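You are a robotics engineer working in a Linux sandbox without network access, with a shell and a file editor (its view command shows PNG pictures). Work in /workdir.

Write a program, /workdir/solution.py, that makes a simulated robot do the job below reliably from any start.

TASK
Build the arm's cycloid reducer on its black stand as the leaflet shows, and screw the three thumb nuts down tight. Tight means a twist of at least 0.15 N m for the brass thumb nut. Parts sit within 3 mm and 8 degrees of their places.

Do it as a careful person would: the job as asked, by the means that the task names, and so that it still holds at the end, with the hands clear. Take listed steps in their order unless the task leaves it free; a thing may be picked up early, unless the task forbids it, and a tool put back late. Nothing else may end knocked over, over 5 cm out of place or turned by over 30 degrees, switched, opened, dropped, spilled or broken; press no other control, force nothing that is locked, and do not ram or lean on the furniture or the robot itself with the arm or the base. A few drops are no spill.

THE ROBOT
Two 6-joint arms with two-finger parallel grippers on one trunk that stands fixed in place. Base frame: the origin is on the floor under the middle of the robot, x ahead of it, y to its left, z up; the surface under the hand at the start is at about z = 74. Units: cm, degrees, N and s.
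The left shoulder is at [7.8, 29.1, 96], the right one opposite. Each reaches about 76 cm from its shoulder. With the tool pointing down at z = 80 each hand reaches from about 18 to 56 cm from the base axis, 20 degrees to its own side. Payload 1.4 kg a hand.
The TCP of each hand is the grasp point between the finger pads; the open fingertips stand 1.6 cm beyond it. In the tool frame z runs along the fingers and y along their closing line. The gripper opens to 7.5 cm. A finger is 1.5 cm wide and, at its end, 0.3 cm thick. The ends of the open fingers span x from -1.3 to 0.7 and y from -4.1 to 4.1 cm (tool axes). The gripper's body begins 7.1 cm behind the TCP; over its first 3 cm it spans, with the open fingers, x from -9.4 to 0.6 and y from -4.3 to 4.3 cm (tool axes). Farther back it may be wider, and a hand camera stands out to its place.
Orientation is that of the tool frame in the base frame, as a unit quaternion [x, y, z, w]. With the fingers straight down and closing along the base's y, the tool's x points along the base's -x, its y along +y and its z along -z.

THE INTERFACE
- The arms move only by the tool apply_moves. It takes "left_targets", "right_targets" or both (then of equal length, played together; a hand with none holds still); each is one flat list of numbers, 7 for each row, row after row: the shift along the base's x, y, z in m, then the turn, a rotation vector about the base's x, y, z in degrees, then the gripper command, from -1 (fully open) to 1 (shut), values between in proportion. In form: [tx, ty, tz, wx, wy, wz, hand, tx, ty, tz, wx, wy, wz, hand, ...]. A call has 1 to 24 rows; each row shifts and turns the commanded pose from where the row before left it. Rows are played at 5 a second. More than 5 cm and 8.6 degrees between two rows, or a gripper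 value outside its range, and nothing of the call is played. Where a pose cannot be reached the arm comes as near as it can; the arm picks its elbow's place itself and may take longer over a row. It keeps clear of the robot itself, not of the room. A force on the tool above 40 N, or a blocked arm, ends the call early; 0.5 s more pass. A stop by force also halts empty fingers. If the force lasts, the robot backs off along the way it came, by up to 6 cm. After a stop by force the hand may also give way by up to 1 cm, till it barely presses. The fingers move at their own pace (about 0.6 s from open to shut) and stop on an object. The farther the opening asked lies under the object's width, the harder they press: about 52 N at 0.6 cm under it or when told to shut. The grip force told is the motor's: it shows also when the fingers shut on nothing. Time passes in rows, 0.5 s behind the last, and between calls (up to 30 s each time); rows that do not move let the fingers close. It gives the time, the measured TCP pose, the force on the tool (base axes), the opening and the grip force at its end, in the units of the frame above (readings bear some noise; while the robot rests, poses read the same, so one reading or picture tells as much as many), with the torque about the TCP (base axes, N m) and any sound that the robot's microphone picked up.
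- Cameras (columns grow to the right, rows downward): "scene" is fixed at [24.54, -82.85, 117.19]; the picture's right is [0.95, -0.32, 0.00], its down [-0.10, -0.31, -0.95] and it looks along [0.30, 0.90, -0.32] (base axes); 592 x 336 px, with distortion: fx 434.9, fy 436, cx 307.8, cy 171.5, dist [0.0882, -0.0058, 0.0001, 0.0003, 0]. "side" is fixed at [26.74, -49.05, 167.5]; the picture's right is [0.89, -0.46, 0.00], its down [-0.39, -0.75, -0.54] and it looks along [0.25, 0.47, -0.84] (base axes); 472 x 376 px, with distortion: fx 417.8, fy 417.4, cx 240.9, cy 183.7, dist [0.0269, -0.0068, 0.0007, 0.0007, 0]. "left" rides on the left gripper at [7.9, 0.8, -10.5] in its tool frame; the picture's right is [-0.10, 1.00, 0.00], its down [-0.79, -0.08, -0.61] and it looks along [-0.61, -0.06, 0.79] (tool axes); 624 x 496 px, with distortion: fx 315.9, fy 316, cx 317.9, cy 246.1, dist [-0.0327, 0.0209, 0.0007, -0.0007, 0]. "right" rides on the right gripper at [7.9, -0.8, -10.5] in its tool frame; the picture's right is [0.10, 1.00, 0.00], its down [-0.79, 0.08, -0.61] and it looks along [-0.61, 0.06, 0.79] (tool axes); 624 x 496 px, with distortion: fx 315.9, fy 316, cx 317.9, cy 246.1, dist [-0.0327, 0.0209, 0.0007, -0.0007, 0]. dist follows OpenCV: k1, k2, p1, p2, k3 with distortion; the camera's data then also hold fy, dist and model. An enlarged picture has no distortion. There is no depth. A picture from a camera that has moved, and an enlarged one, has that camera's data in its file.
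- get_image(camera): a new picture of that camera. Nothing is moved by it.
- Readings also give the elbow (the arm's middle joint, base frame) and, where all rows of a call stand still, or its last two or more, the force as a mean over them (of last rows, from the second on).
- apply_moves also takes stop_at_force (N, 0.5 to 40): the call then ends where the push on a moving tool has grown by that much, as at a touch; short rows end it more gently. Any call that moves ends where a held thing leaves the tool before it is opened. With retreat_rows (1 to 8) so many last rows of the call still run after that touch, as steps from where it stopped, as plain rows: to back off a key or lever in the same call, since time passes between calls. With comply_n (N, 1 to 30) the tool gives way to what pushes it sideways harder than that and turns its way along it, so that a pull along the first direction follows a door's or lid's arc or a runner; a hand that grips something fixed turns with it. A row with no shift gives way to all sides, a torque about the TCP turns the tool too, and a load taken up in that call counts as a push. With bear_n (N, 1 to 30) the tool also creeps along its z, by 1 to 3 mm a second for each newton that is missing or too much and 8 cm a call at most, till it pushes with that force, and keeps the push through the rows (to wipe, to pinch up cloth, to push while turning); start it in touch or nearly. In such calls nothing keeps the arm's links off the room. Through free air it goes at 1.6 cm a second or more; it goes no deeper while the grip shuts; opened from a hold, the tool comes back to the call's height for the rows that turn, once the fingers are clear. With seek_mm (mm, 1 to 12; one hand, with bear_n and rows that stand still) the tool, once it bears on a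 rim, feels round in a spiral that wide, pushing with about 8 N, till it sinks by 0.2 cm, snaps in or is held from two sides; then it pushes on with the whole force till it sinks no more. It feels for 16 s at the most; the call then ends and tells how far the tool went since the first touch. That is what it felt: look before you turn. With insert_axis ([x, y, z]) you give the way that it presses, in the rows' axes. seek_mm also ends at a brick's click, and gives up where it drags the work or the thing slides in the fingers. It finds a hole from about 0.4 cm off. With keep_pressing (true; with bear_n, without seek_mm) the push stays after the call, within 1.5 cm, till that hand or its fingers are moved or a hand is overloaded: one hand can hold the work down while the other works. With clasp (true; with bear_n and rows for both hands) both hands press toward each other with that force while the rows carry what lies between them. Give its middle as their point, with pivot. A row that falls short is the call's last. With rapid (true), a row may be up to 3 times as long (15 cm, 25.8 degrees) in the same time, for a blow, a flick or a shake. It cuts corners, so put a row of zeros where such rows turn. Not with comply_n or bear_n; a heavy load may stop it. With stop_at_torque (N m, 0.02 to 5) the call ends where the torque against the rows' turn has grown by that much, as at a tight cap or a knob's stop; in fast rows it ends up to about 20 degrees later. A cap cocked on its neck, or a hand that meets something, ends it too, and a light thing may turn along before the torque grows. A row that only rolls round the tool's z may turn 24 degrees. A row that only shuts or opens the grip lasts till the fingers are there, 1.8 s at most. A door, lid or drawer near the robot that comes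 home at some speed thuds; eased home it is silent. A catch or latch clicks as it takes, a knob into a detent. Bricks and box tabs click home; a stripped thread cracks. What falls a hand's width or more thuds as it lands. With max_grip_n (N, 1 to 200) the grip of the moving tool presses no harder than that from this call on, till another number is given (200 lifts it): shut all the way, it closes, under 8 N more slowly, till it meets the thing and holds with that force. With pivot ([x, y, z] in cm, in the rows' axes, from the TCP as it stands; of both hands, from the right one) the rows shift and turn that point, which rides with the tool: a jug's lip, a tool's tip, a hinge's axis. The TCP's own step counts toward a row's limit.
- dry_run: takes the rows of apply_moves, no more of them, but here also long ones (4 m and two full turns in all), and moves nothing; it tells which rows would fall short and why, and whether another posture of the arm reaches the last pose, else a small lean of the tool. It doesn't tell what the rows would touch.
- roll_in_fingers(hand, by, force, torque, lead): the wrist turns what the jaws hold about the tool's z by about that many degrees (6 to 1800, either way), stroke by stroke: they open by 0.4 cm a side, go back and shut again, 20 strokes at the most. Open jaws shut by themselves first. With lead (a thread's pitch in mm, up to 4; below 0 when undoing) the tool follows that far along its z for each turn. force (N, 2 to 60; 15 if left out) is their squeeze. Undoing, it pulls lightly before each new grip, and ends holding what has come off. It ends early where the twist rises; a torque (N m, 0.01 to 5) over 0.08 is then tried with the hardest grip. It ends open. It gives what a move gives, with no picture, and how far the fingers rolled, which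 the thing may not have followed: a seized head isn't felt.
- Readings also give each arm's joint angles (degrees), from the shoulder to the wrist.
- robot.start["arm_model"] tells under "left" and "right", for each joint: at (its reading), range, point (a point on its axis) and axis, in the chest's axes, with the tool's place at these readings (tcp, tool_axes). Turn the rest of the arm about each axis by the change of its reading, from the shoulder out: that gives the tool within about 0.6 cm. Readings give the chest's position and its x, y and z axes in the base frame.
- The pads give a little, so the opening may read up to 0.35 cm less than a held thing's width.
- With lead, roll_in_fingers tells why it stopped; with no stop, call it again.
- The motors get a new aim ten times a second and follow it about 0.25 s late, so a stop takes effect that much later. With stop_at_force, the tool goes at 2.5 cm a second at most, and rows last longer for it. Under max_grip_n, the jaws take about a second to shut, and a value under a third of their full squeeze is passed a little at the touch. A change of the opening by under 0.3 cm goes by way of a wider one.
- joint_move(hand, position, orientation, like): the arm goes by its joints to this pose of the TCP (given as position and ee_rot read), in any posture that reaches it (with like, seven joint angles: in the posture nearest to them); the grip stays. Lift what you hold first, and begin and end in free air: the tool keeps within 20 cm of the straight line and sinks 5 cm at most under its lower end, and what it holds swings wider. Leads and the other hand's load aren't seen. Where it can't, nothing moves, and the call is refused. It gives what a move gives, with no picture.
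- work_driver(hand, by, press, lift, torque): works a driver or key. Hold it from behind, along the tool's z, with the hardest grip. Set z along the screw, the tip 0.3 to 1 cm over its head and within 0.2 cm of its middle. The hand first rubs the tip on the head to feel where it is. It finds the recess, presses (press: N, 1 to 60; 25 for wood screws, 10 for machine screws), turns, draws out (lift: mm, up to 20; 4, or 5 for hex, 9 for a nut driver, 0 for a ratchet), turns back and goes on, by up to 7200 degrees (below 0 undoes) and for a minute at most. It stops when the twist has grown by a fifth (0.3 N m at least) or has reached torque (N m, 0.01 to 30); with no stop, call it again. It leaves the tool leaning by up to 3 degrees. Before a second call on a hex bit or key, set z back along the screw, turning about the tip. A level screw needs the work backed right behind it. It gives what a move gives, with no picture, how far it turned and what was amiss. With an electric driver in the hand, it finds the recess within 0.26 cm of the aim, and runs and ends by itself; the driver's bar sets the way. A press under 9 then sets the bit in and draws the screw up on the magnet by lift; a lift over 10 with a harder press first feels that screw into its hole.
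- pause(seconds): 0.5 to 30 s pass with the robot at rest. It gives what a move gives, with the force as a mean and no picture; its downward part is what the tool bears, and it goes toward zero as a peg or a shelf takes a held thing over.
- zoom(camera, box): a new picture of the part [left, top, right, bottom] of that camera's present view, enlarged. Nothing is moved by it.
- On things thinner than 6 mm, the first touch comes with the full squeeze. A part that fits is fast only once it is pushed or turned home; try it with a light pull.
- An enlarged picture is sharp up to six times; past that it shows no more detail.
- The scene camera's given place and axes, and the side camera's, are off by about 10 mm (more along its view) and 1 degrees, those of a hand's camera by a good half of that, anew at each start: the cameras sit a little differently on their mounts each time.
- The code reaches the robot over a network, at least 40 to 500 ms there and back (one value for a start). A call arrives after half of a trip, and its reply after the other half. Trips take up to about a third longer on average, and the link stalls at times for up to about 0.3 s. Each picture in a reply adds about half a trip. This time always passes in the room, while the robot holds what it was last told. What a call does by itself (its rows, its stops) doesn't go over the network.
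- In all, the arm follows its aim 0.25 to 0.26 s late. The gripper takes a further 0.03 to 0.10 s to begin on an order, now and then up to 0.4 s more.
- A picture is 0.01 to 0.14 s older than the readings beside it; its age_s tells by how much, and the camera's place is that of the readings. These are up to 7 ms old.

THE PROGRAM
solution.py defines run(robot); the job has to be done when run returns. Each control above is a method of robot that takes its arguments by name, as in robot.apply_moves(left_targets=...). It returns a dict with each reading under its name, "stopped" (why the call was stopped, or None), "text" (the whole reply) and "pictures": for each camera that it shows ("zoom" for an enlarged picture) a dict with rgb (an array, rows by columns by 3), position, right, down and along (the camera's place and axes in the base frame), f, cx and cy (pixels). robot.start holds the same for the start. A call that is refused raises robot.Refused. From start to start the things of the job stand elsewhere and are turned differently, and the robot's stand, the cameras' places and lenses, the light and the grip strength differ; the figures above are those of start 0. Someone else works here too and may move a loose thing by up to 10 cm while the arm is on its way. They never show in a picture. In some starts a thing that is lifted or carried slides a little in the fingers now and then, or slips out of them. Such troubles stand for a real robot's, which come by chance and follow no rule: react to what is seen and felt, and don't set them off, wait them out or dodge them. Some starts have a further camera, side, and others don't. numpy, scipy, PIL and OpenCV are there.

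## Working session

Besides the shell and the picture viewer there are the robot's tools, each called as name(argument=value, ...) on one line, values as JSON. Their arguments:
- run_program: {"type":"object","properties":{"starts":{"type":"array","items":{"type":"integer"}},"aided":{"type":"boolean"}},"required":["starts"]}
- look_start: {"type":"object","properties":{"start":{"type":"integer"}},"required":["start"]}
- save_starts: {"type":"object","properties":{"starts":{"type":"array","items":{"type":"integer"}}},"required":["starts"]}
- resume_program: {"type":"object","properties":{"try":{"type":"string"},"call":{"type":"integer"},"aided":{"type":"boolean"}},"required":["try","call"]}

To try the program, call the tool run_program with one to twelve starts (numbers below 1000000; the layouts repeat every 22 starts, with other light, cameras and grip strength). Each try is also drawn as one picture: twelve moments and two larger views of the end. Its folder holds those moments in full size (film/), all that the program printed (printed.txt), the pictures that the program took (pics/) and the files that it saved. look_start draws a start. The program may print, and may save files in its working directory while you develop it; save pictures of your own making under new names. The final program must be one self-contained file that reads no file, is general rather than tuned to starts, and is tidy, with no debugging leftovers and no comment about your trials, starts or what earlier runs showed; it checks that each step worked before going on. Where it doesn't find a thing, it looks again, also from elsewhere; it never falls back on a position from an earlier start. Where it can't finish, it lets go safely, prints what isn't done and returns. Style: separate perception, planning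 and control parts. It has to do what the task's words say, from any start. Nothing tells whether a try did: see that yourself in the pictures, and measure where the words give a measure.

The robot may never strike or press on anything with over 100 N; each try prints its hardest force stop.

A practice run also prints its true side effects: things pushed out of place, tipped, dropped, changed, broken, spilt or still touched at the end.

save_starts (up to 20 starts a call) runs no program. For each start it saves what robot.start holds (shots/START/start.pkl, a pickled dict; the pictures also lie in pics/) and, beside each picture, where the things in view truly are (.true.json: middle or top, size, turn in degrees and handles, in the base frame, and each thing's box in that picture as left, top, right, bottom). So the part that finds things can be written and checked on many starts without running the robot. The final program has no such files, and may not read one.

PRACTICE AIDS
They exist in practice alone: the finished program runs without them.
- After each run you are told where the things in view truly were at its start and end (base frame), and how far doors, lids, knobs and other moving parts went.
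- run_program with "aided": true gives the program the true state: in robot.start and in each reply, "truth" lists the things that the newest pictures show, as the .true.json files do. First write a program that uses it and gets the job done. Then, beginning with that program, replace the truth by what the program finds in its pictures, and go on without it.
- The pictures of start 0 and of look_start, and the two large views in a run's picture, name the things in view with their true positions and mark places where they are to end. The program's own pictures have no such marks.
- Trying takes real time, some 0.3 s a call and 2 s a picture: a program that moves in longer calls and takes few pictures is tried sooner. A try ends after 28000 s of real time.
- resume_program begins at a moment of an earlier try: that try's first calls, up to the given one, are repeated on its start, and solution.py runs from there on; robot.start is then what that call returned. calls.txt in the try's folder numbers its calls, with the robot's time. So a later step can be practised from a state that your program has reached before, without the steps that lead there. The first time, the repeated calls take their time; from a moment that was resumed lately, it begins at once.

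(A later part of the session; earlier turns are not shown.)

```bash
cd /workdir; cat src/40_plan.py
```

```text
# ======================================================================================
# Planning
# ======================================================================================

TILTS = np.arange(-32, 69, 2) * DEG
YAWS = np.arange(42) * 2 * np.pi / 42 - np.pi / 2
HAND_AXES = np.array([[hand_axes(yaw, tilt) for yaw in YAWS] for tilt in TILTS])
PINCH = np.array([0, 0, 1.0])
WIDEST = 7.5


class Seat:
    """A place on the stand for a part of one kind; heights are those of the part's underside.

    entry: the height at which the part meets what it has to slip over. release: the height at which
    the fingers let go. slack: how far off its place it may be as it enters.
    """

    def __init__(self, kind, place, yaw, entry, slack, release=None):
        self.kind, self.frame, self.entry, self.slack = kind, upright(place, yaw), entry, slack
        self.height = self.frame[2, 3]
        self.release = self.height if release is None else release

    def at(self, height):
        return shifted(self.frame, EZ * (height - self.height))


def open_seats(scene):
    """The seats that are still empty, in the leaflet's order.

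    The rollers begin where the disc stands off the pins, so that each one turns it only a little.
    """
    eccentric, disc_yaw = scene.eccentric, scene.disc_yaw
    seats = [Seat(CAM, eccentric, heading(eccentric), SPIGOT_TOP, 0.1),
             Seat(SMALL_BEARING, eccentric, 0, CAM.height, 0.07),
             Seat(DISC, eccentric, disc_yaw, SMALL_BEARING.height, 0.09, release=0.4),
             *(Seat(ROLLER, pin, 0, PIN_TOP, 0.11, release=0.5) for pin in sorted(PINS, key=eccentric.dot)),
             Seat(FLANGE, 0.265 * EZ, disc_yaw, 1.565, 0.11),
             Seat(LARGE_BEARING, 1.4 * EZ, 0, 4.565, 0.12, release=1.6),
             *(Seat(SPACER, stud, 0, STUD_TOP, 0.11) for stud in STUDS),
             Seat(COVER, SPACER.height * EZ, 0, STUD_TOP, 0.11),
             *(Seat(NUT, stud + THREAD_START * EZ, 0, STUD_TOP, 0.09) for stud in STUDS)]
    return [seat for seat in seats
            if not any(part.kind is seat.kind and length(part.foot - seat.frame[:3, 3]) < 1 for part in scene.fitted)]


class Obstacles:
    """What the hand has to keep off: upright boxes with rounded corners, on a map of the ground's height."""

    def __init__(self, scene, without=None):
        self.chart, self.ground, self.shunned = scene.chart, scene.ground, scene.shunned
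        boxes = [(*BEAM.mean(0)[:2], 0, *(BEAM[1] - BEAM[0])[:2] / 2 - 0.5, 0.5, BEAM[1, 2])]
        boxes += [(6, y, 0, 0, 0, 6, 100) for y in (30, -30)]
        shape = Shape()
        if scene.stand is not None:
            shape.add(scene.assembly(without), scene.stand, edges=False)
            boxes += [(*scene.stand[:2, 3], heading(scene.stand[:, 0]), half, half, 0.5, top)
                      for half, top in ((7.4, TABLE + PLATE_HEIGHT), (8.6, TABLE + 1))]
        for part in scene.loose:
            if part is not without and part.lying:
                boxes.append((*part.foot[:2], part.yaw, part.kind.height / 2 - 0.3, part.kind.radius - 0.3, 0.3,
                              part.foot[2] + 2 * part.kind.radius))
            elif part is not without:
                shape.add(part.kind.shape, upright(part.foot, part.yaw), edges=False)
        columns = np.unique(shape.tubes[:, [0, 1, 3, 5]], axis=0)
        self.boxes = np.array(boxes + [(x, y, 0, 0, 0, radius, top) for x, y, radius, top in columns])

    def _near(self, points, reach):
        """For each box, the points within reach of it, how far beside it they are and how far above."""
        low, high = points.min(0) - reach, points.max(0) + reach
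        for x, y, yaw, half_x, half_y, radius, top in self.boxes:
            size = np.hypot(half_x, half_y) + radius
            if top > low[2] and low[0] - size < x < high[0] + size and low[1] - size < y < high[1] + size:
                index = np.nonzero(points[:, 2] < top + reach)[0]
                local = np.abs((points[index, :2] - (x, y)) @ turn(EZ * yaw)[:2, :2]) - (half_x, half_y)
                yield index, length(np.maximum(local, 0)) - radius, points[index, 2] - top

    def clearance(self, points, ground=True):
        flat = points.reshape(-1, 3)
        free = flat[:, 2] - ground * self.ground[self.chart.cells(flat)]
        for index, beside, above in self._near(flat, 2):
            free[index] = np.minimum(free[index], np.maximum(beside, above))
        return free.reshape(points.shape[:-1])

    def lift(self, points, margin):
        """How far each point has to rise to pass over everything by the margin."""
        flat = points.reshape(-1, 3)
        free = flat[:, 2] - self.ground[self.chart.cells(flat)]
        for index, beside, above in self._near(flat, margin):
            free[index] = np.minimum(free[index], np.where(beside < margin, above, np.inf))
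        return np.maximum(margin - free, 0).reshape(points.shape[:-1])


def poses_of(axes, places):
    tools = np.zeros(axes.shape[:-2] + (4, 4))
    tools[..., :3, :3], tools[..., :3, 3], tools[..., 3, 3] = axes, places, 1
    return tools


def swept(tools, points):
    """Points of the tool's frame at each of several poses."""
    return points @ np.swapaxes(tools[..., :3, :3], -1, -2) + tools[..., None, :3, 3]


def grasps(part):
    """The tool poses, by tilt and yaw, that pinch a part where it is.

    A hand that lies flat to reach far takes the part higher up and nearer, to keep its camera off the table.
    """
    kind, axes = part.kind, turn(EZ * part.yaw) @ HAND_AXES
    flat = ((TILTS - 48 * DEG) / (10 * DEG)).clip(0, 1)
    heights = kind.grip_height + flat * min(kind.height - kind.grip_height - 0.7, 1)
    setbacks = flat * min(0.1 * kind.width, 0.4)
    if part.lying:
        heights, setbacks = np.full(len(TILTS), 0.2), 0.25 * kind.height * np.sign(TILTS)
    lowest_tip = (axes[..., 2, :] @ (FINGERTIP - PINCH).T).min(-1, keepdims=True)
    pinch = part.foot + EZ * (heights[:, None, None] - lowest_tip) - setbacks[:, None, None] * toward(part.yaw + YAWS)
    return poses_of(axes, pinch - axes @ PINCH)


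def opening_for(kind):
    return min(kind.width + 1.6, WIDEST)


def posture_costs(model, tools, obstacles, gap, watched=PINCH):
    """How awkward each tool pose is, with the camera watching a point of the tool's frame."""
    joints = model.rough_joints(tools)
    room = model.kinematics.room(joints)
    costs, usable = np.full(room.shape, np.inf), room > 3 * DEG
    if usable.any():
        points, berths = hand_points(gap, model.mount)
        shortfall = (berths - obstacles.clearance(swept(tools[usable], points))).max(-1)
        sight_line = np.linspace(watched, model.mount[:3, 3], 24)[2:]
        blocked = obstacles.clearance(swept(tools[usable], sight_line)).min(-1) < 0.3
        cramped = (1 - room[usable] / (20 * DEG)).clip(0)
        stretched = (-joints[usable][:, 2] / (30 * DEG) - 1).clip(0)
        twisted = length(joints[usable][:, 4:] / (60 * DEG, 80 * DEG))
        costs[usable] = 40 * shortfall.clip(0) + 2 * blocked + 3 * cramped ** 2 + 3 * stretched ** 2 + twisted ** 2
    for axes in obstacles.shunned:
        costs += 1.5 * np.exp(-((tools[..., :3, :3] - axes) ** 2).sum((-1, -2)) / (25 * DEG) ** 2)
    return costs


def grasp_costs(model, part, obstacles, gap):
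    tools = grasps(part)
    costs = posture_costs(model, tools, obstacles, gap) + ((TILTS[:, None] - 14 * DEG) / (35 * DEG)) ** 2
    costs[model.room(upright(5 * EZ) @ tools) < 3 * DEG] = np.inf
    if part.lying:
        askew = np.abs(wrap(YAWS, np.pi))
        costs += np.where(askew < 25 * DEG, (askew / (8 * DEG)) ** 2, np.inf)
    elif part.kind is DISC:
        costs[:, np.arange(len(YAWS)) % 3 > 0] = np.inf
    return costs


def seat_costs(model, scene, seat, obstacles):
    part = Part(seat.kind, scene.stand @ seat.at(seat.release))
    steep = ((TILTS[:, None] - 26 * DEG).clip(0) / (9 * DEG)) ** 2 + ((TILTS[:, None] - 4 * DEG).clip(None, 0) / (9 * DEG)) ** 2
    return grasp_costs(model, part, obstacles, seat.kind.width + 0.7) + steep


def carry_costs(first, last, fold):
    """Costs of taking a part with one grasp and leaving it with another, by its turn, the tilt and the first yaw."""
    count = len(YAWS)
    period = count // (fold or count)
    last = np.tile(last.reshape(len(last), -1, period).min(1), count // period)
    return np.array([first + np.roll(last, -turns, 1) for turns in range(period)])


class Carry:
    """One carry of a part: to its seat, or to a pose of the tool over a spot where it is set down."""

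    def __init__(self, cost, part, hand=None, grasp=None, spot=None):
        self.cost, self.part, self.hand, self.grasp, self.spot = cost, part, hand, grasp, spot


def free_spots(scene, obstacles, kind, bases, count=3):
    """Bare places on the table, handy to arms that stand at the given bases."""
    places = scene.chart.places
    level = np.dstack([places, np.full(places.shape[:2], TABLE + 0.5)])
    free = scene.bare.copy()
    free[free] = obstacles.clearance(level[free]) > 0.2
    room = cv2.distanceTransform(free.astype(np.uint8), cv2.DIST_L2, 5) * scene.chart.cell - kind.radius
    score = 100 + 2 * np.minimum(room, 4.5) - sum(((length(places - base[:2]) - 42) / 7) ** 2 for base in bases)
    return [np.r_[places[cell], TABLE] for cell in peaks(score * (room > 1.5), 1, 4 / scene.chart.cell, count)]


def plan_carry(models, scene, parts, seat):
    """The best next carry that brings one of the parts to the seat or closer to it."""
    everything = Obstacles(scene)
    placing = {hand: seat_costs(model, scene, seat, everything) for hand, model in models.items()}
    options, picking = [Carry(np.inf, parts[0])], {}
    for part, (hand, model) in itertools.product(parts, models.items()):
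        picking[part, hand] = grasp_costs(model, part, Obstacles(scene, part), opening_for(part.kind))
        if not part.lying:
            costs = carry_costs(picking[part, hand], placing[hand], part.kind.fold)[0]
            options.append(Carry(costs.min(), part, hand, grasps(part)[np.unravel_index(costs.argmin(), costs.shape)]))
    detour = 3.0
    part = min(picking, key=lambda key: picking[key].min() + 5 * key[0].lying)[0]
    least = min(picking[part, hand].min() for hand in models) + min(costs.min() for costs in placing.values())
    if min(option.cost for option in options) > least + detour:
        for hands in itertools.product(models, repeat=2):
            if picking[part, hands[0]].min() + placing[hands[1]].min() + detour < min(o.cost for o in options):
                options += relays(models, scene, part, hands, picking[part, hands[0]] + detour, placing[hands[1]])
    note("plan", seat.kind.name, [(o.hand, o.cost, o.spot is not None) for o in sorted(options, key=lambda o: o.cost)[:3]], [(h, c.min()) for h, c in placing.items()])  #dev
    return min(options, key=lambda option: option.cost)


def relays(models, scene, part, hands, picking, placing):
    """Carries by the first hand to spots from which the second can take the part to its seat.

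    A part that lies on its side is stood up on the way by tilting the hand.
    """
    kind, obstacles = part.kind, Obstacles(scene, part)
    for spot in free_spots(scene, obstacles, kind, [models[hand].kinematics.base for hand in hands]):
        standing = Part(kind, upright(spot))
        tools = grasps(standing)
        leaving, taking = (posture_costs(models[hand], tools, obstacles, opening_for(kind)) for hand in hands)
        onward = carry_costs(placing, taking, kind.fold).min((1, 2), keepdims=True)
        for tipping in (-43, -40, 40, 43) if part.lying else (0,):
            tilts = np.arange(len(TILTS)) + tipping
            tipped = np.where(((tilts >= 0) & (tilts < len(TILTS)))[:, None], np.roll(leaving, -tipping, 0), np.inf)
            costs = carry_costs(picking, tipped, kind.fold) + onward - 0.5 * (abs(tipping) > 40)
            if np.isfinite(costs.min()):
                turns, tilt, yaw = np.unravel_index(costs.argmin(), costs.shape)
                yaws = (yaw + np.arange(turns, len(YAWS), len(costs))) % len(YAWS)
                axes = tools[tilt + tipping, yaws[tipped[tilt, yaws].argmin()], :3, :3]
                yield Carry(costs.min(), part, hands[0], grasps(part)[tilt, yaw], pose(axes, spot))


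def resting_spot(model, scene, tool, load):
    """Where and how the hand can set down what it holds without tilting it."""
    obstacles, options = Obstacles(scene), []
    for spot in free_spots(scene, obstacles, load.kind, [model.kinematics.base]):
        tools = np.array([upright(spot, yaw) for yaw in YAWS]) @ shifted(tool, -Part(load.kind, tool @ load.frame).foot)
        costs = posture_costs(model, tools, obstacles, opening_for(load.kind))
        options.append((costs.min(), pose(tools[costs.argmin(), :3, :3], spot)))
    if not options:
        raise Setback("there is no free place on the table")
    return min(options, key=lambda option: option[0])[1]


def within_reach(model, tool):
    """The pose, drawn in by a little where the elbow would have to be all but straight."""
    inward = unit((model.kinematics.base - tool[:3, 3]) * (1, 1, 0))
    for _ in range(16):
        if not model.rough_joints(tool)[2] > -63 * DEG:
            tool = shifted(tool, 0.05 * inward)
    return tool


def best_turn(model, scene, seat, held):
    """Of the turns about its axis that leave a held part fit for its seat, the one that suits the arm."""
    count = seat.kind.fold or 60
    turns = np.array([upright((0, 0, 0), yaw) for yaw in np.arange(count) * 2 * np.pi / count])
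    costs = sum(posture_costs(model, scene.stand @ seat.at(height) @ turns @ inverse(held), Obstacles(scene),
                              seat.kind.width + 0.7) for height in (seat.release, seat.entry + 1.8))
    note("best turn", costs.min() / 2)  #dev
    return turns[costs.argmin()] if np.isfinite(costs.min()) else None


def plan_stroke(models, scene, nut):
    """The hand and the run of tool poses, about the origin, that best turn a nut clockwise on its stud."""
    seated, options = Part(NUT, scene.stand @ upright(np.r_[nut.foot[:2], THREAD_END])), []
    for hand, model in models.items():
        costs = grasp_costs(model, seated, Obstacles(scene, nut), opening_for(NUT))
        gains = np.where(costs < 6, 4.5 - costs, -1000)
        totals = np.cumsum([np.roll(gains, step, 1) for step in range(24)], 0)
        steps, tilt, first = np.unravel_index(totals.argmax(), totals.shape)
        options.append((totals.max(), hand, upright(-seated.foot) @ grasps(seated)[tilt, first - np.arange(steps + 1)]))
        note("stroke", hand, totals.max(), steps, TILTS[tilt] / DEG)  #dev
    return max(options, key=lambda option: option[0])[1:]


def viewpoint(model, obstacles, target, distance, tilt=5 * DEG, swing=0.0, roll=0.0):
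    """Cost and tool pose of a view of the target over the fingers, as near to the wish as the arm allows."""
    ray = unit(np.array([0, (105 - LENS[1][1]) / LENS[0], 1]))
    watched = carry(model.mount, distance * ray)
    tilts, swings = np.arange(-20, 56, 5) * DEG, np.arange(-60, 61, 15) * DEG
    bearing = heading(target - model.kinematics.base)
    axes = np.array([[hand_axes(bearing + s, t, roll) for s in swings] for t in tilts])
    tools = poses_of(axes, target - axes @ watched)
    costs = posture_costs(model, tools, obstacles, WIDEST, watched)
    costs += ((tilts[:, None] - tilt) / (12 * DEG)) ** 2 + ((swings - swing) / (25 * DEG)) ** 2
    costs += 3 * obstacles.lift(swept(tools, hand_points(WIDEST, model.mount)[0]), 2).max(-1)
    return costs.min(), tools[np.unravel_index(costs.argmin(), costs.shape)]


def route(model, obstacles, start, goal, points):
    """Legs of joint angles (up, across, down) that take points of the tool's frame over all obstacles."""
    path = np.linspace(start, goal, int(np.abs(goal - start).max() / (3 * DEG)) + 2)
    tools = np.array([model.tool(joints) for joints in path])
    lifts = obstacles.lift(swept(tools, points), 1.8).max(1).clip(0, 20)
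    lifts = np.minimum(np.maximum.accumulate(np.r_[lifts[1:], 0].clip(lifts)),
                       np.maximum.accumulate(np.r_[0, lifts[:-1]].clip(lifts)[::-1])[::-1])
    raised = np.array([model.joints(shifted(tool, EZ * lift)) for tool, lift in zip(tools, lifts)])
    if model.kinematics.room(raised).min() < DEG:
        offsets = tools[:, :3, 3] - model.kinematics.base
        span = np.hypot(length(offsets[:, :2]) - 2, offsets[:, 2])
        angles = np.arcsin(((offsets[:, 2] + 1.3 * lifts) / span).clip(-1, 1)) - np.arcsin(offsets[:, 2] / span)
        raised = path - np.outer(angles, np.eye(6)[1])
    return [raised[:1]] * int(lifts[0] > 0.3) + [raised[1:]] + [path[-1:]] * int(lifts[-1] > 0)


def paced(kinematics, waypoints, pace):
    """Joint angles row by row along the waypoints, starting and ending gently."""
    tools = [kinematics.forward(joints) for joints in waypoints]
    steps = np.array([difference(*pair) for pair in zip(tools, tools[1:])])
    rows = np.max([length(steps[:, :3]) / 4, length(steps[:, 3:]) / (6.5 * DEG),
                   np.abs(np.diff(waypoints, axis=0)).max(1) / (10 * DEG)], 0) / pace + 1e-6
    count = int(np.ceil(rows.sum() + 1.2))
    speeds = np.minimum(0.4 * np.minimum(np.arange(count) + 1, count - np.arange(count)) ** 2, 1)
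    progress = np.cumsum(speeds) / speeds.sum() * rows.sum()
    return np.array([np.interp(progress, np.r_[0, np.cumsum(rows)], column) for column in np.transpose(waypoints)]).T
```

```bash
cd /workdir; cat src/50_arm.py src/55_scout.py
```

```text
# ======================================================================================
# Control
# ======================================================================================

class Arm:
    """Moves one arm. Its joints are soft and stick, so each command leads the joint by its friction."""

    FRICTION = DEG * np.array([0.28, 0.85, 0.6, 0.53, 0.44, 0.38])
    STIFFNESS = 100 * np.array([80, 80, 80, 20, 10, 10])
    WRIST = np.array([0, 0, 0, 1, 1, 1])

    def __init__(self, robot, hand):
        self.robot, self.hand = robot, hand
        self.model = ArmModel(hand)
        self.kinematics = self.model.kinematics
        self.hold_at(self._read(robot.start))
        self.opening = WIDEST
        self.drift = DEG * np.array([0, 0, 0, 0.15, 0, 0])
        self.load = None
        self.told_mounts = []

    @property
    def tool(self):
        return self.model.tool(self.joints)

    @property
    def held(self):
        """The pose of the part in the fingers."""
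        return self.tool @ self.load.frame

    @property
    def holding(self):
        return self.gap > self.opening + 0.25

    @property
    def fingers(self):
        return finger_shape(max(self.gap, self.load.kind.width) if self.load else self.gap), self.tool

    def _read(self, reply):
        told = pose(Rotation.from_quat(reply[self.hand + "_ee_rot"]).as_matrix(), reply[self.hand + "_position"])
        self._match(self.kinematics.from_reading(reply[self.hand + "_joint angles"]), told, 0.0005)
        self.gap = reply[self.hand + "_finger_gap"]
        self.force = np.array(reply.get(self.hand + "_mean force", reply[self.hand + "_force"]))
        self.torque = np.array(reply[self.hand + "_ft_torque"])
        return told

    def _match(self, joints, told, doubt):
        """Sharpens coarse joint angles by the tool's pose as the robot tells it."""
        tool = self.kinematics.forward(joints)
        weights = np.repeat([200, 1000], 3)
        miss = weights * np.r_[told[:3, 3] - tool[:3, 3], turn_vector(told @ inverse(tool))]
        jacobian = weights[:, None] * self.kinematics.jacobian(joints, tool[:3, 3])
        self.joints = joints + np.linalg.solve(jacobian.T @ jacobian + np.eye(6) / doubt ** 2, jacobian.T @ miss)

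    def _rows(self, commands, openings):
        """The robot's rows for a list of joint commands, rounded as it rounds them."""
        rows = []
        for joints, opening in zip(commands, openings):
            goal = self.kinematics.forward(np.clip(joints, *self.kinematics.limits.T))
            shift, spin = goal[:3, 3] - self.aim[:3, 3], turn_vector(goal @ inverse(self.aim)) / DEG
            count = int(max(length(shift) / 4.95, length(spin) / 8.5)) + 1
            shift, spin = (shift / count).round(2), (spin / count).round(2)
            self.aim = pose(turn(spin * count * DEG) @ self.aim[:3, :3], self.aim[:3, 3] + shift * count)
            rows += [[*shift / 100, *spin, np.clip(1 - 2 * opening / WIDEST, -1, 1)]] * count
        return np.array(rows)

    def play(self, commands, openings=None, **options):
        openings = np.broadcast_to(self.opening if openings is None else openings, len(commands))
        if not np.isfinite(commands).all():
            raise Setback("a pose is out of reach")
        rows = self._rows(commands, openings)
        for chunk in np.array_split(rows, -(-len(rows) // 24)):
            reply = self.robot.apply_moves(**{self.hand + "_targets": chunk.ravel().tolist()}, **options)
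            self.opening = (1 - chunk[-1, 6]) * WIDEST / 2
            told = self._read(reply)
            if any("reach" in key for key in reply): note("REACH", reply["text"])  #dev
            if reply["stopped"]:
                note("STOPPED", reply["stopped"])  #dev
                self.hold_at(told)
                raise Setback(reply["stopped"])

    def hold_at(self, told):
        """Commands a pose outright, since a stop leaves it unknown how far the rows got."""
        self.aim = told
        try:
            self._read(self.robot.joint_move(hand=self.hand, position=told[:3, 3].tolist(),
                                             orientation=Rotation.from_matrix(told[:3, :3]).as_quat().tolist()))
        except self.robot.Refused:
            note("REFUSED joint_move")  #dev
            pass

    def led(self, path):
        """The commands under which the joints follow a path in spite of their friction."""
        lead, commands = np.zeros(6), []
        for before, after in zip([self.joints, *path], path):
            lead = np.clip(lead + (after - before) / (0.06 * DEG), -1, 1)
            commands.append(after + lead * self.FRICTION)
        return np.array(commands)

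    def glide(self, legs, opening=None, pace=1.0):
        """Follows legs of joint angles; the fingers take the new opening once they are on their way."""
        if not all(np.isfinite(leg).all() for leg in legs):
            raise Setback("a pose is out of reach")
        path, ends = [self.joints], []
        for leg in legs:
            path += list(paced(self.kinematics, np.vstack([path[-1], leg]), pace))
            ends.append(len(path) - 1)
        openings = np.full(len(path), self.opening if opening is None else opening)
        openings[:ends[0] + 1 if len(legs) > 1 else 0] = self.opening
        self.play(self.led(path[1:] + path[-1:]), openings)
        miss = path[-1] - self.joints  #dev
        note("  glide", self.hand, len(path), "miss", miss / DEG, self.tool[:3, 3] - self.model.tool(path[-1])[:3, 3], "F", self.force)  #dev

    def move(self, tool, pace=0.5):
        """Goes straight to a pose nearby."""
        start = self.tool
        self.glide([np.array([self.model.joints(between(start, tool, share)) for share in (0.25, 0.5, 0.75, 1)])],
                   pace=pace)

    def reach(self, tool):
        """Goes straight to a pose nearby, and again while it is off; tells whether it got there."""
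        for _ in range(3):
            miss = tool[:3, 3] - self.tool[:3, 3]
            if abs(miss[2] + 0.05) > 0.12 or length(miss) > 0.25:
                self.move(shifted(tool, 0.1 * EZ * (miss[2] < -1)))
        return length(tool[:3, 3] - self.tool[:3, 3]) < 0.5

    def sweep(self, tools):
        self.glide([np.array([self.model.joints(tool) for tool in tools])], pace=1.25)

    def travel(self, obstacles, tool, opening=None):
        """Goes over the obstacles to a pose in free air."""
        goal = self.model.joints(tool)
        if self.kinematics.room(goal) < 0:
            raise Setback("a pose is out of reach")
        points = np.vstack([hand_points(gap, self.model.mount)[0] for gap in (self.gap, opening or self.gap)])
        if self.load:
            points = np.vstack([points, carry(self.load.frame, self.load.kind.shape.points[::3])])
        self.glide(route(self.model, obstacles, self.joints, goal, points), opening)

    def wiggle(self, point, shift, yaw):
        """Shifts and turns a point of the hand by a little with the wrist, which a fading shake frees of friction."""
        jacobian = self.model.jacobian(self.joints, point)[:, 3:]
        effect = np.vstack([self.landing(point) @ jacobian[:3], jacobian[5]])
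        goal = self.joints + np.r_[0, 0, 0, np.linalg.solve(effect, [*shift, yaw])]
        shakes = np.r_[np.linspace(2, 0.8, 5) * (-1) ** np.arange(5), 0]
        change = goal - self.joints  #dev
        self.play(goal - self.drift + np.outer(shakes, self.WRIST * self.FRICTION))
        self.drift += 0.35 * self.WRIST * (self.joints - goal).clip(-0.3 * DEG, 0.3 * DEG)
        note("  wiggle", change[3:] / DEG, "miss", (goal - self.joints) / DEG, "drift", self.drift / DEG)  #dev

    def landing(self, point):
        """The matrix that takes a point's offset from a target to where it lands when the shoulder sinks."""
        way = self.model.jacobian(self.joints, point)[:3, 1]
        return np.c_[np.eye(2), -way[:2] / way[2]]

    def sink(self, point, depth):
        """Lowers a point of the hand with the shoulder alone, so that the other joints stay put."""
        angle = -depth / self.model.jacobian(self.joints, point)[2, 1]
        angles = np.linspace(0.7 * self.FRICTION[1], 1.05 * self.FRICTION[1] + angle, 4)
        self.play(self.joints + np.outer(angles, np.eye(6)[1]))

    def strain(self, joints, point, force):
        """How far the commands must lie beyond the joints for a point of the hand to press down."""
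        return -force * self.model.jacobian(joints, point)[2] / self.STIFFNESS

    def press(self, point, tool, force):
        """Goes straight to a pose below and, where the hand meets something, presses down with that force."""
        start = self.tool
        shares = np.r_[np.linspace(0, 1, int(length((tool - start)[:3, 3]) / 0.6) + 3)[1:], 1]
        path = np.array([self.model.joints(between(start, tool, share)) for share in shares])
        commands = self.led(path) + np.outer(shares ** 4, self.strain(self.joints, point, force))
        self.play(commands)
        note("  press", force, "miss", self.tool[:3, 3] - tool[:3, 3], "F", self.force, "lag", (commands[-1] - self.joints) / DEG)  #dev

    def jiggle(self, point, force, radius, twist=0.0):
        """Presses down while the wrist circles and twists, so that a part that has caught works itself in."""
        phases = np.arange(14) * 2 * np.pi / 4.6
        swell = np.sin(np.linspace(0.2, np.pi, len(phases))) ** 0.7
        jacobian = self.model.jacobian(self.joints, point)
        effect = np.vstack([jacobian[:2, 3:], jacobian[5, 3:]])
        wishes = np.c_[radius * np.cos(phases), radius * np.sin(phases), twist * np.sin(phases / 2)]
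        changes = np.c_[np.zeros((len(phases), 3)), np.linalg.solve(effect, wishes.T * swell).T]
        lead = np.clip(changes / (0.05 * DEG), -1, 1) + np.eye(6)[1]
        start = self.tool  #dev
        self.play(self.joints + changes + lead * self.FRICTION + self.strain(self.joints, point, force))
        note("  jiggle", force, "went", self.tool[:3, 3] - start[:3, 3], "F", self.force)  #dev

    def grip(self, opening, **options):
        self.play([self.joints] * 3, opening, **options)

    def picture(self, centre, zoom):
        """An enlarged part of the hand camera's view."""
        half = LENS[2] / (2 * np.clip(zoom, 1, 6))
        centre = np.clip(centre, half, LENS[2] - half)
        picture = self.robot.zoom(camera=self.hand, box=np.r_[centre - half, centre + half].tolist())["pictures"]["zoom"]
        axes = Rotation.from_matrix(np.c_[picture["right"], picture["down"], picture["along"]]).as_matrix()
        told, nominal = pose(axes, picture["position"]), self.kinematics.mount
        self.told_mounts.append(difference(self.kinematics.forward(self.joints) @ nominal, told))
        self._match(self.joints, told @ inverse(nudged(nominal, np.median(self.told_mounts, 0))), 0.003)
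        return picture

    def look(self, points, margin=0.0):
        """A view that holds the points and a margin round them."""
        local = carry(inverse(self.model.camera(self.joints)), np.atleast_2d(points))
        pixels = np.vstack([(local[:, :2] + side * margin) / local[:, 2:] for side in (-1, 1)]) * LENS[0] + LENS[1]
        low, high = pixels.min(0).clip(0, LENS[2]), pixels.max(0).clip(0, LENS[2])
        picture = self.picture((low + high) / 2, (LENS[2] / np.maximum(high - low, 1)).min())
        return View(picture, self.model.camera(self.joints))


class Scout:
    """Takes the hand cameras to where they see the stand and the parts, and keeps the scene up to date."""

    CALIBRATION_VIEWS = ((24, 10, 0, 0), (20, 25, 45, 0), (34, 0, 45, 20), (22, 5, 15, -35), (36, 15, -15, 0),
                         (17, 30, 0, 0), (22, 5, -15, 35), (20, 25, -45, 0))  # distance, tilt, swing, roll

    def __init__(self, arms, scene):
        self.arms, self.scene = arms, scene
        self.working, self.calibrated, self.tones = set(HANDS), [], {}

    def park(self, hand):
        arm = self.arms[hand]
        bearing = arm.kinematics.side * 55 * DEG
        place = arm.kinematics.base + 32 * toward(bearing) + 3 * EZ
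        arm.travel(Obstacles(self.scene), pose(hand_axes(bearing, 12 * DEG), place), WIDEST)
        self.working.discard(hand)

    def call(self, hand):
        """The arm of that side, once the other is out of its way."""
        for other in self.working - {hand}:
            self.park(other)
        self.working.add(hand)
        return self.arms[hand]

    def face(self, target, distance, hands=None, **wishes):
        """Turns the camera of the handiest arm on a target."""
        obstacles = Obstacles(self.scene)
        options = [(cost + 3 * (hand not in self.working) + 8 * (farther - 1), hand, tool)
                   for hand in hands or self.calibrated for farther in (1, 1.25, 1.6, 2.2, 3)
                   for cost, tool in [viewpoint(self.arms[hand].model, obstacles, target, farther * distance, **wishes)]]
        _, hand, tool = min(options, key=lambda option: option[0])
        arm = self.call(hand)
        arm.travel(obstacles, tool)
        return arm

    def stand_places(self, hand):
        """Places where the stand may be, the likeliest first."""
        if self.scene.stand is not None:
            yield self.scene.stand[:3, 3]
        arm, doubtful = self.arms[hand], []
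        for x, y in ((45, 8), (36, 34), (38, -14)):
            target = np.array([x, y * arm.kinematics.side, TABLE + PLATE_HEIGHT])
            view = self.face(target, 38, [hand]).look(target, 100)
            for score, place in dark_squares(view, [arm.fingers]):
                note("dark", score, place)  #dev
                if score > 0.45:
                    yield place
                else:
                    doubtful.append((score, place))
        yield from (place for _, place in sorted(doubtful, key=lambda pair: -pair[0]))

    def spot_stand(self, hand):
        """The stand's pose as this arm's camera sees it, if it finds it."""
        for place in self.stand_places(hand):
            arm = self.face(place, 32, [hand], tilt=10 * DEG)
            view = arm.look(place, 13)
            fit = recognise_stand(view, stand_shape(), place, [arm.fingers])
            keep(view, "spot", ("stand", fit.frame))  #dev
            if fit.support > 0.42:
                return fit.frame
        return None

    def calibrate(self):
        """Finds the stand, and learns from views of it how far the arms are from their readings."""
        sightings = []
        for hand in HANDS + HANDS:
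            arm = self.arms[hand]
            frame, mounted = None if hand in self.calibrated else self.spot_stand(hand), False
            if frame is None:
                continue
            self.calibrated.append(hand)
            seen = inverse(arm.model.camera(arm.joints)) @ frame
            sightings.append((arm.model, arm.joints, seen))
            tones = []
            for index, (distance, *angles) in enumerate(self.CALIBRATION_VIEWS):
                mounted = mounted or arm.model.fit_mount(arm.picture(np.array([312, 270]), 1.6), arm.gap)
                if index in (0, 2):
                    frame = self.scene.stand = calibrate(sightings, frame)
                self.face(frame[:3, 3], distance, [hand], **dict(zip(("tilt", "swing", "roll"), DEG * np.array(angles))))
                view = arm.look(carry(frame, box_corners((-7, -7, 0), (7, 7, 1))))
                fit = locate(view, stand_shape(), at_depths(view, frame, np.arange(-2, 2.1, 0.5)),
                             3 * view.focus / distance, leeway(1, 0.05, 0.05), [arm.fingers], shrink=3, keep=3)
                note("sighting", hand, fit.support, fit.count, difference(frame, fit.frame))  #dev
                keep(view, "sighting", ("stand", fit.frame))  #dev
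                tones.append(table_tone(tones_of(view.smooth)))
                if fit.support > 0.42:
                    sightings.append((arm.model, arm.joints, inverse(view.camera) @ fit.frame))
            self.tones[hand] = np.median(tones, 0)
            self.scene.stand = calibrate(sightings, frame)

    def scan(self, centre, distance=34, **wishes):
        """Notes the parts around a point of the table."""
        arm, scene = self.face(centre, distance, **wishes), self.scene
        patch = Patch(arm.look(centre, 0.37 * distance), centre, [arm.fingers] + scene.fixtures(), self.tones[arm.hand])
        parts = [part for part in patch.parts() if not scene.over_stand(part)]
        note("scan", centre, [(p.kind.name, p.foot, p.support, p.lying) for p in parts])  #dev
        keep(patch.view, "scan", ("centre", upright(centre)), *[(p.kind.name, p.frame) for p in parts])  #dev
        scene.take_in(patch, parts)

    def survey(self, kinds, **wishes):
        """Scans the table outward from the stand until all parts of these kinds are found."""
        scene, places = self.scene, self.scene.chart.points(TABLE)
        reach = np.min([length((places - arm.kinematics.base)[..., :2]) for arm in self.arms.values()], 0)
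        field = (reach < 76) & (length(places - scene.stand[:3, 3]) < 52) & (Obstacles(scene).clearance(places, False) > 2)
        for _ in range(30):
            wanted = field & ~scene.searched & ~(scene.beyond & scene.seen)
            share = scene.chart.share(wanted, 0, 11) * wanted
            if not any(scene.missing(kind) > 0 for kind in kinds) or share.max() < 0.015:
                break
            score = share * np.exp(-(length(places - scene.stand[:3, 3]) / 26) ** 2 - (reach / 75) ** 6)
            for hand in self.working:
                score *= np.where(places[..., 1] * self.arms[hand].kinematics.side > -10, 1, 0.3)
            centre = places[np.unravel_index(score.argmax(), score.shape)]
            self.scan(centre, **wishes)
            field &= length(places - centre) > 9

    def scan_stand(self, kind):
        """Looks for a part that has fallen on the stand."""
        scene = self.scene
        for swing in np.array([-45, 45]) * DEG:
            arm = self.face(scene.stand[:3, 3], 27, swing=swing)
            view = arm.look(scene.stand[:3, 3], 10)
            stand = sight_stand(view, scene.assembly(), scene.stand, [arm.fingers]).frame
            for level in (0, DISC.height, THREAD_END):
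                patch = Patch(view, carry(stand, level * EZ), [arm.fingers], self.tones[arm.hand], reach=12)
                strays = [part for part in patch.parts() if part.kind is kind and scene.over_stand(part) and all(
                    length(view.project(part.centre) - view.project(carry(stand, other.centre))) > view.focus / 27
                    for other in scene.fitted if other.kind.colour == kind.colour)]
                note("strays", level, [(p.foot, p.support, p.lying) for p in strays])  #dev
                keep(view, "strays", *[(p.kind.name, p.frame) for p in strays])  #dev
                scene.loose = distinct(scene.loose + strays)

    def find(self, kind):
        """The loose parts of a kind; where it knows of none, it looks for them again, also from elsewhere."""
        scene = self.scene
        for wishes in ({}, {"tilt": 20 * DEG, "swing": 45 * DEG}, {"tilt": 20 * DEG, "swing": -45 * DEG}):
            self.survey([kind], **wishes)
            if scene.missing(kind) > 0:
                self.scan_stand(kind)
            if scene.spare(kind):
                return scene.spare(kind)
            scene.forget(scene.stand[:3, 3], np.inf)
        raise Setback("the " + kind.name + " was not found")

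    def shaft_yaw(self):
        """How the flat of the motor's shaft is turned on the stand."""
        shaft, stand, views = shaft_shape(), self.scene.stand, []
        for swing in np.array([-55, 55]) * DEG:
            arm = self.face(stand[:3, 3], 19, tilt=15 * DEG, swing=swing)
            view = arm.look(stand[:3, 3], 5)
            seen = sight_stand(view, stand_shape(), stand, [arm.fingers]).frame
            views.append((arm.look(carry(seen, EZ), 1), seen))
        options = [inverse(seen) @ refine(view, shaft, guess, leeway(0.01, 0, 10 * DEG)).frame
                   for view, seen in views for guess in best_turns(view, shaft, seen, 2 * np.pi, keep=3)]
        fits = [[refine(view, shaft, seen @ turned, leeway(0.01, 0, DEG), reaches=(3,)) for view, seen in views]
                for turned in options]
        best = max(fits, key=lambda pair: sum(fit.support for fit in pair))
        note("shaft", [(heading(o[:, 0]) / DEG, [f.support for f in p]) for o, p in zip(options, fits)])  #dev
        for (view, _), fit in zip(views, best): keep(view, "shaft", ("shaft", fit.frame))  #dev
        return heading(sum((inverse(seen) @ fit.frame)[:, 0] for (_, seen), fit in zip(views, best)))

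    def inspect(self, arm, part):
        """Measures a loose part from close by; forgets it if it is not there."""
        kind, others = part.kind, [arm.fingers] + self.scene.around(part)
        view = arm.look(part.centre, min(kind.size / 2 + 1.3, 6.5))
        if part.lying:
            fit = fit_lying(view, kind, part.centre, 1.2, others)
        else:
            fit = fit_part(view, kind, part.frame, 1.3, others, depth=1.5)
        note("inspect", kind.name, fit.support, fit.count, Part(kind, fit.frame).foot, fit.frame[:2, 2] / DEG)  #dev
        keep(view, "inspect", (kind.name, fit.frame))  #dev
        if fit.support < 0.42:
            self.scene.loose.remove(part)
            self.scene.forget(part.foot, 14)
            raise Setback("the " + kind.name + " is not where it was")
        part.frame, part.support = fit.frame, 1.0
        if not self.scene.over_stand(part):
            part.settle(view.eye, TABLE + TRAY_HEIGHT * (part.foot[2] > TABLE + TRAY_HEIGHT / 2))
        return Part(kind, fit.frame)

    def inspect_load(self, arm):
        """Measures how the held part sits in the fingers."""
        kind = arm.load.kind
        view = arm.look(carry(arm.tool, arm.load.centre), min(kind.size / 2 + 0.5, 7))
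        fit = fit_held(view, Part(kind, arm.held), arm.fingers)
        note("load", kind.name, fit.support, fit.count, (inverse(arm.tool) @ fit.frame)[:3, 3] - arm.load.frame[:3, 3], turn_vector(inverse(arm.tool) @ fit.frame @ inverse(arm.load.frame)) / DEG)  #dev
        keep(view, "load", (kind.name, fit.frame), ("fingers%f" % max(arm.gap, kind.width), arm.tool))  #dev
        if fit.support < 0.35:
            raise Setback("the " + kind.name + " does not sit well in the fingers")
        arm.load.frame = inverse(arm.tool) @ shifted(fit.frame, BLOOM * (fit.frame[:3, 3] - view.eye))

    def sight_seat(self, arm, seat):
        """Measures the held part and the stand in one picture; gives the stand's pose."""
        kind, assembly, stand = seat.kind, self.scene.assembly(), self.scene.stand
        points = [carry(arm.tool, arm.load.centre), *carry(stand, [seat.frame[:3, 3], EZ])]
        view = arm.look(points, np.clip(kind.radius + 1, 3, 6))
        stand = sight_stand(view, assembly, stand, [arm.fingers, (kind.shape, arm.held)])
        fit = locate(view, kind.shape, [arm.held], 12, leeway(0.2, DEG, DEG * bool(kind.fold)),
                     [arm.fingers, (assembly, stand.frame)], keep=1)
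        note("  sight", stand.support, stand.count, difference(self.scene.stand, stand.frame), "held", fit.support, view.camera[:3, :3].T @ (fit.frame - arm.held)[:3, 3], view.camera[:3, :3].T @ turn_vector(fit.frame @ inverse(arm.held)) / DEG)  #dev
        keep(view, "seat", ("stand", stand.frame), (kind.name, fit.frame), *[(p.kind.name, stand.frame @ p.frame) for p in self.scene.fitted[-1:]])  #dev
        if length(np.cross(fit.frame[:3, 3] - arm.held[:3, 3], unit(arm.held[:3, 3] - view.eye))) > 0.04 or fit.support < 0.3:
            self.inspect_load(arm)
        if stand.support < 0.3:
            raise Setback("the stand is not seen well")
        if not kind.fold:
            arm.load.frame = arm.load.frame @ upright((0, 0, 0), -heading((inverse(stand.frame) @ arm.held)[:, 0]))
        return stand.frame

    def sight_fitted(self, arm, part, low, high):
        """Finds a part that was let go at its place, between two heights; gives its height and the stand's pose."""
        scene, kind, assembly = self.scene, part.kind, self.scene.assembly(part)
        view = arm.look(carry(scene.stand, [part.foot + EZ * kind.height, part.foot, EZ]), np.clip(kind.radius + 1, 3, 6))
        stand = sight_stand(view, assembly, scene.stand, [arm.fingers, (kind.shape, scene.stand @ part.frame)]).frame
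        others = [arm.fingers, (assembly, stand)]
        guesses = [stand @ shifted(part.frame, EZ * (height - part.foot[2])) for height in np.arange(low, high, 0.15)]
        fit = locate(view, kind.core, guesses, 10, leeway(0.15, DEG, 5 * DEG * (kind is DISC)), others, keep=3)
        eye, foot = carry(inverse(stand), [view.eye, fit.frame[:3, 3]])
        sight = foot - eye
        foot += sight * (BLOOM if kind in GEAR else (part.foot - foot)[:2] @ sight[:2] / (sight[:2] @ sight[:2]))
        note("fitted", kind.name, fit.support, fit.count, foot - part.foot, foot - eye - sight, (inverse(stand) @ fit.frame)[:2, 2] / DEG)  #dev
        keep(view, "fitted", ("stand", stand), (kind.name, fit.frame))  #dev
        if fit.support < 0.35 or length((foot - part.foot)[:2]) > 0.4:
            raise Setback("the " + kind.name + " is not seen at its place")
        if kind in GEAR or kind is ROLLER:
            self.measure_gear(view, kind if kind in GEAR else DISC, stand, others)
        return foot[2], stand

    def measure_gear(self, view, kind, stand, others):
        """Notes how the gear is turned, from its outermost part."""
        fit = fit_part(view, kind, stand @ upright(self.scene.eccentric, self.scene.disc_yaw), 0.3, others, 0, 0)
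        found = inverse(stand) @ shifted(fit.frame, BLOOM * (fit.frame[:3, 3] - view.eye))
        note("gear", fit.support, found[:3, 3], heading(found[:, 3]) / DEG, heading(found[:, 0]) / DEG, wrap(heading(found[:, 0]) - np.pi + heading(found[:, 3]) / 7, 2 * np.pi / 7) / DEG)  #dev
        if fit.support > 0.4 and abs(found[2, 3]) < 0.15:
            self.scene.set_gear(heading(found[:, 0 if kind is CAM else 3]), heading(found[:, 0]) if kind is DISC else None)
```

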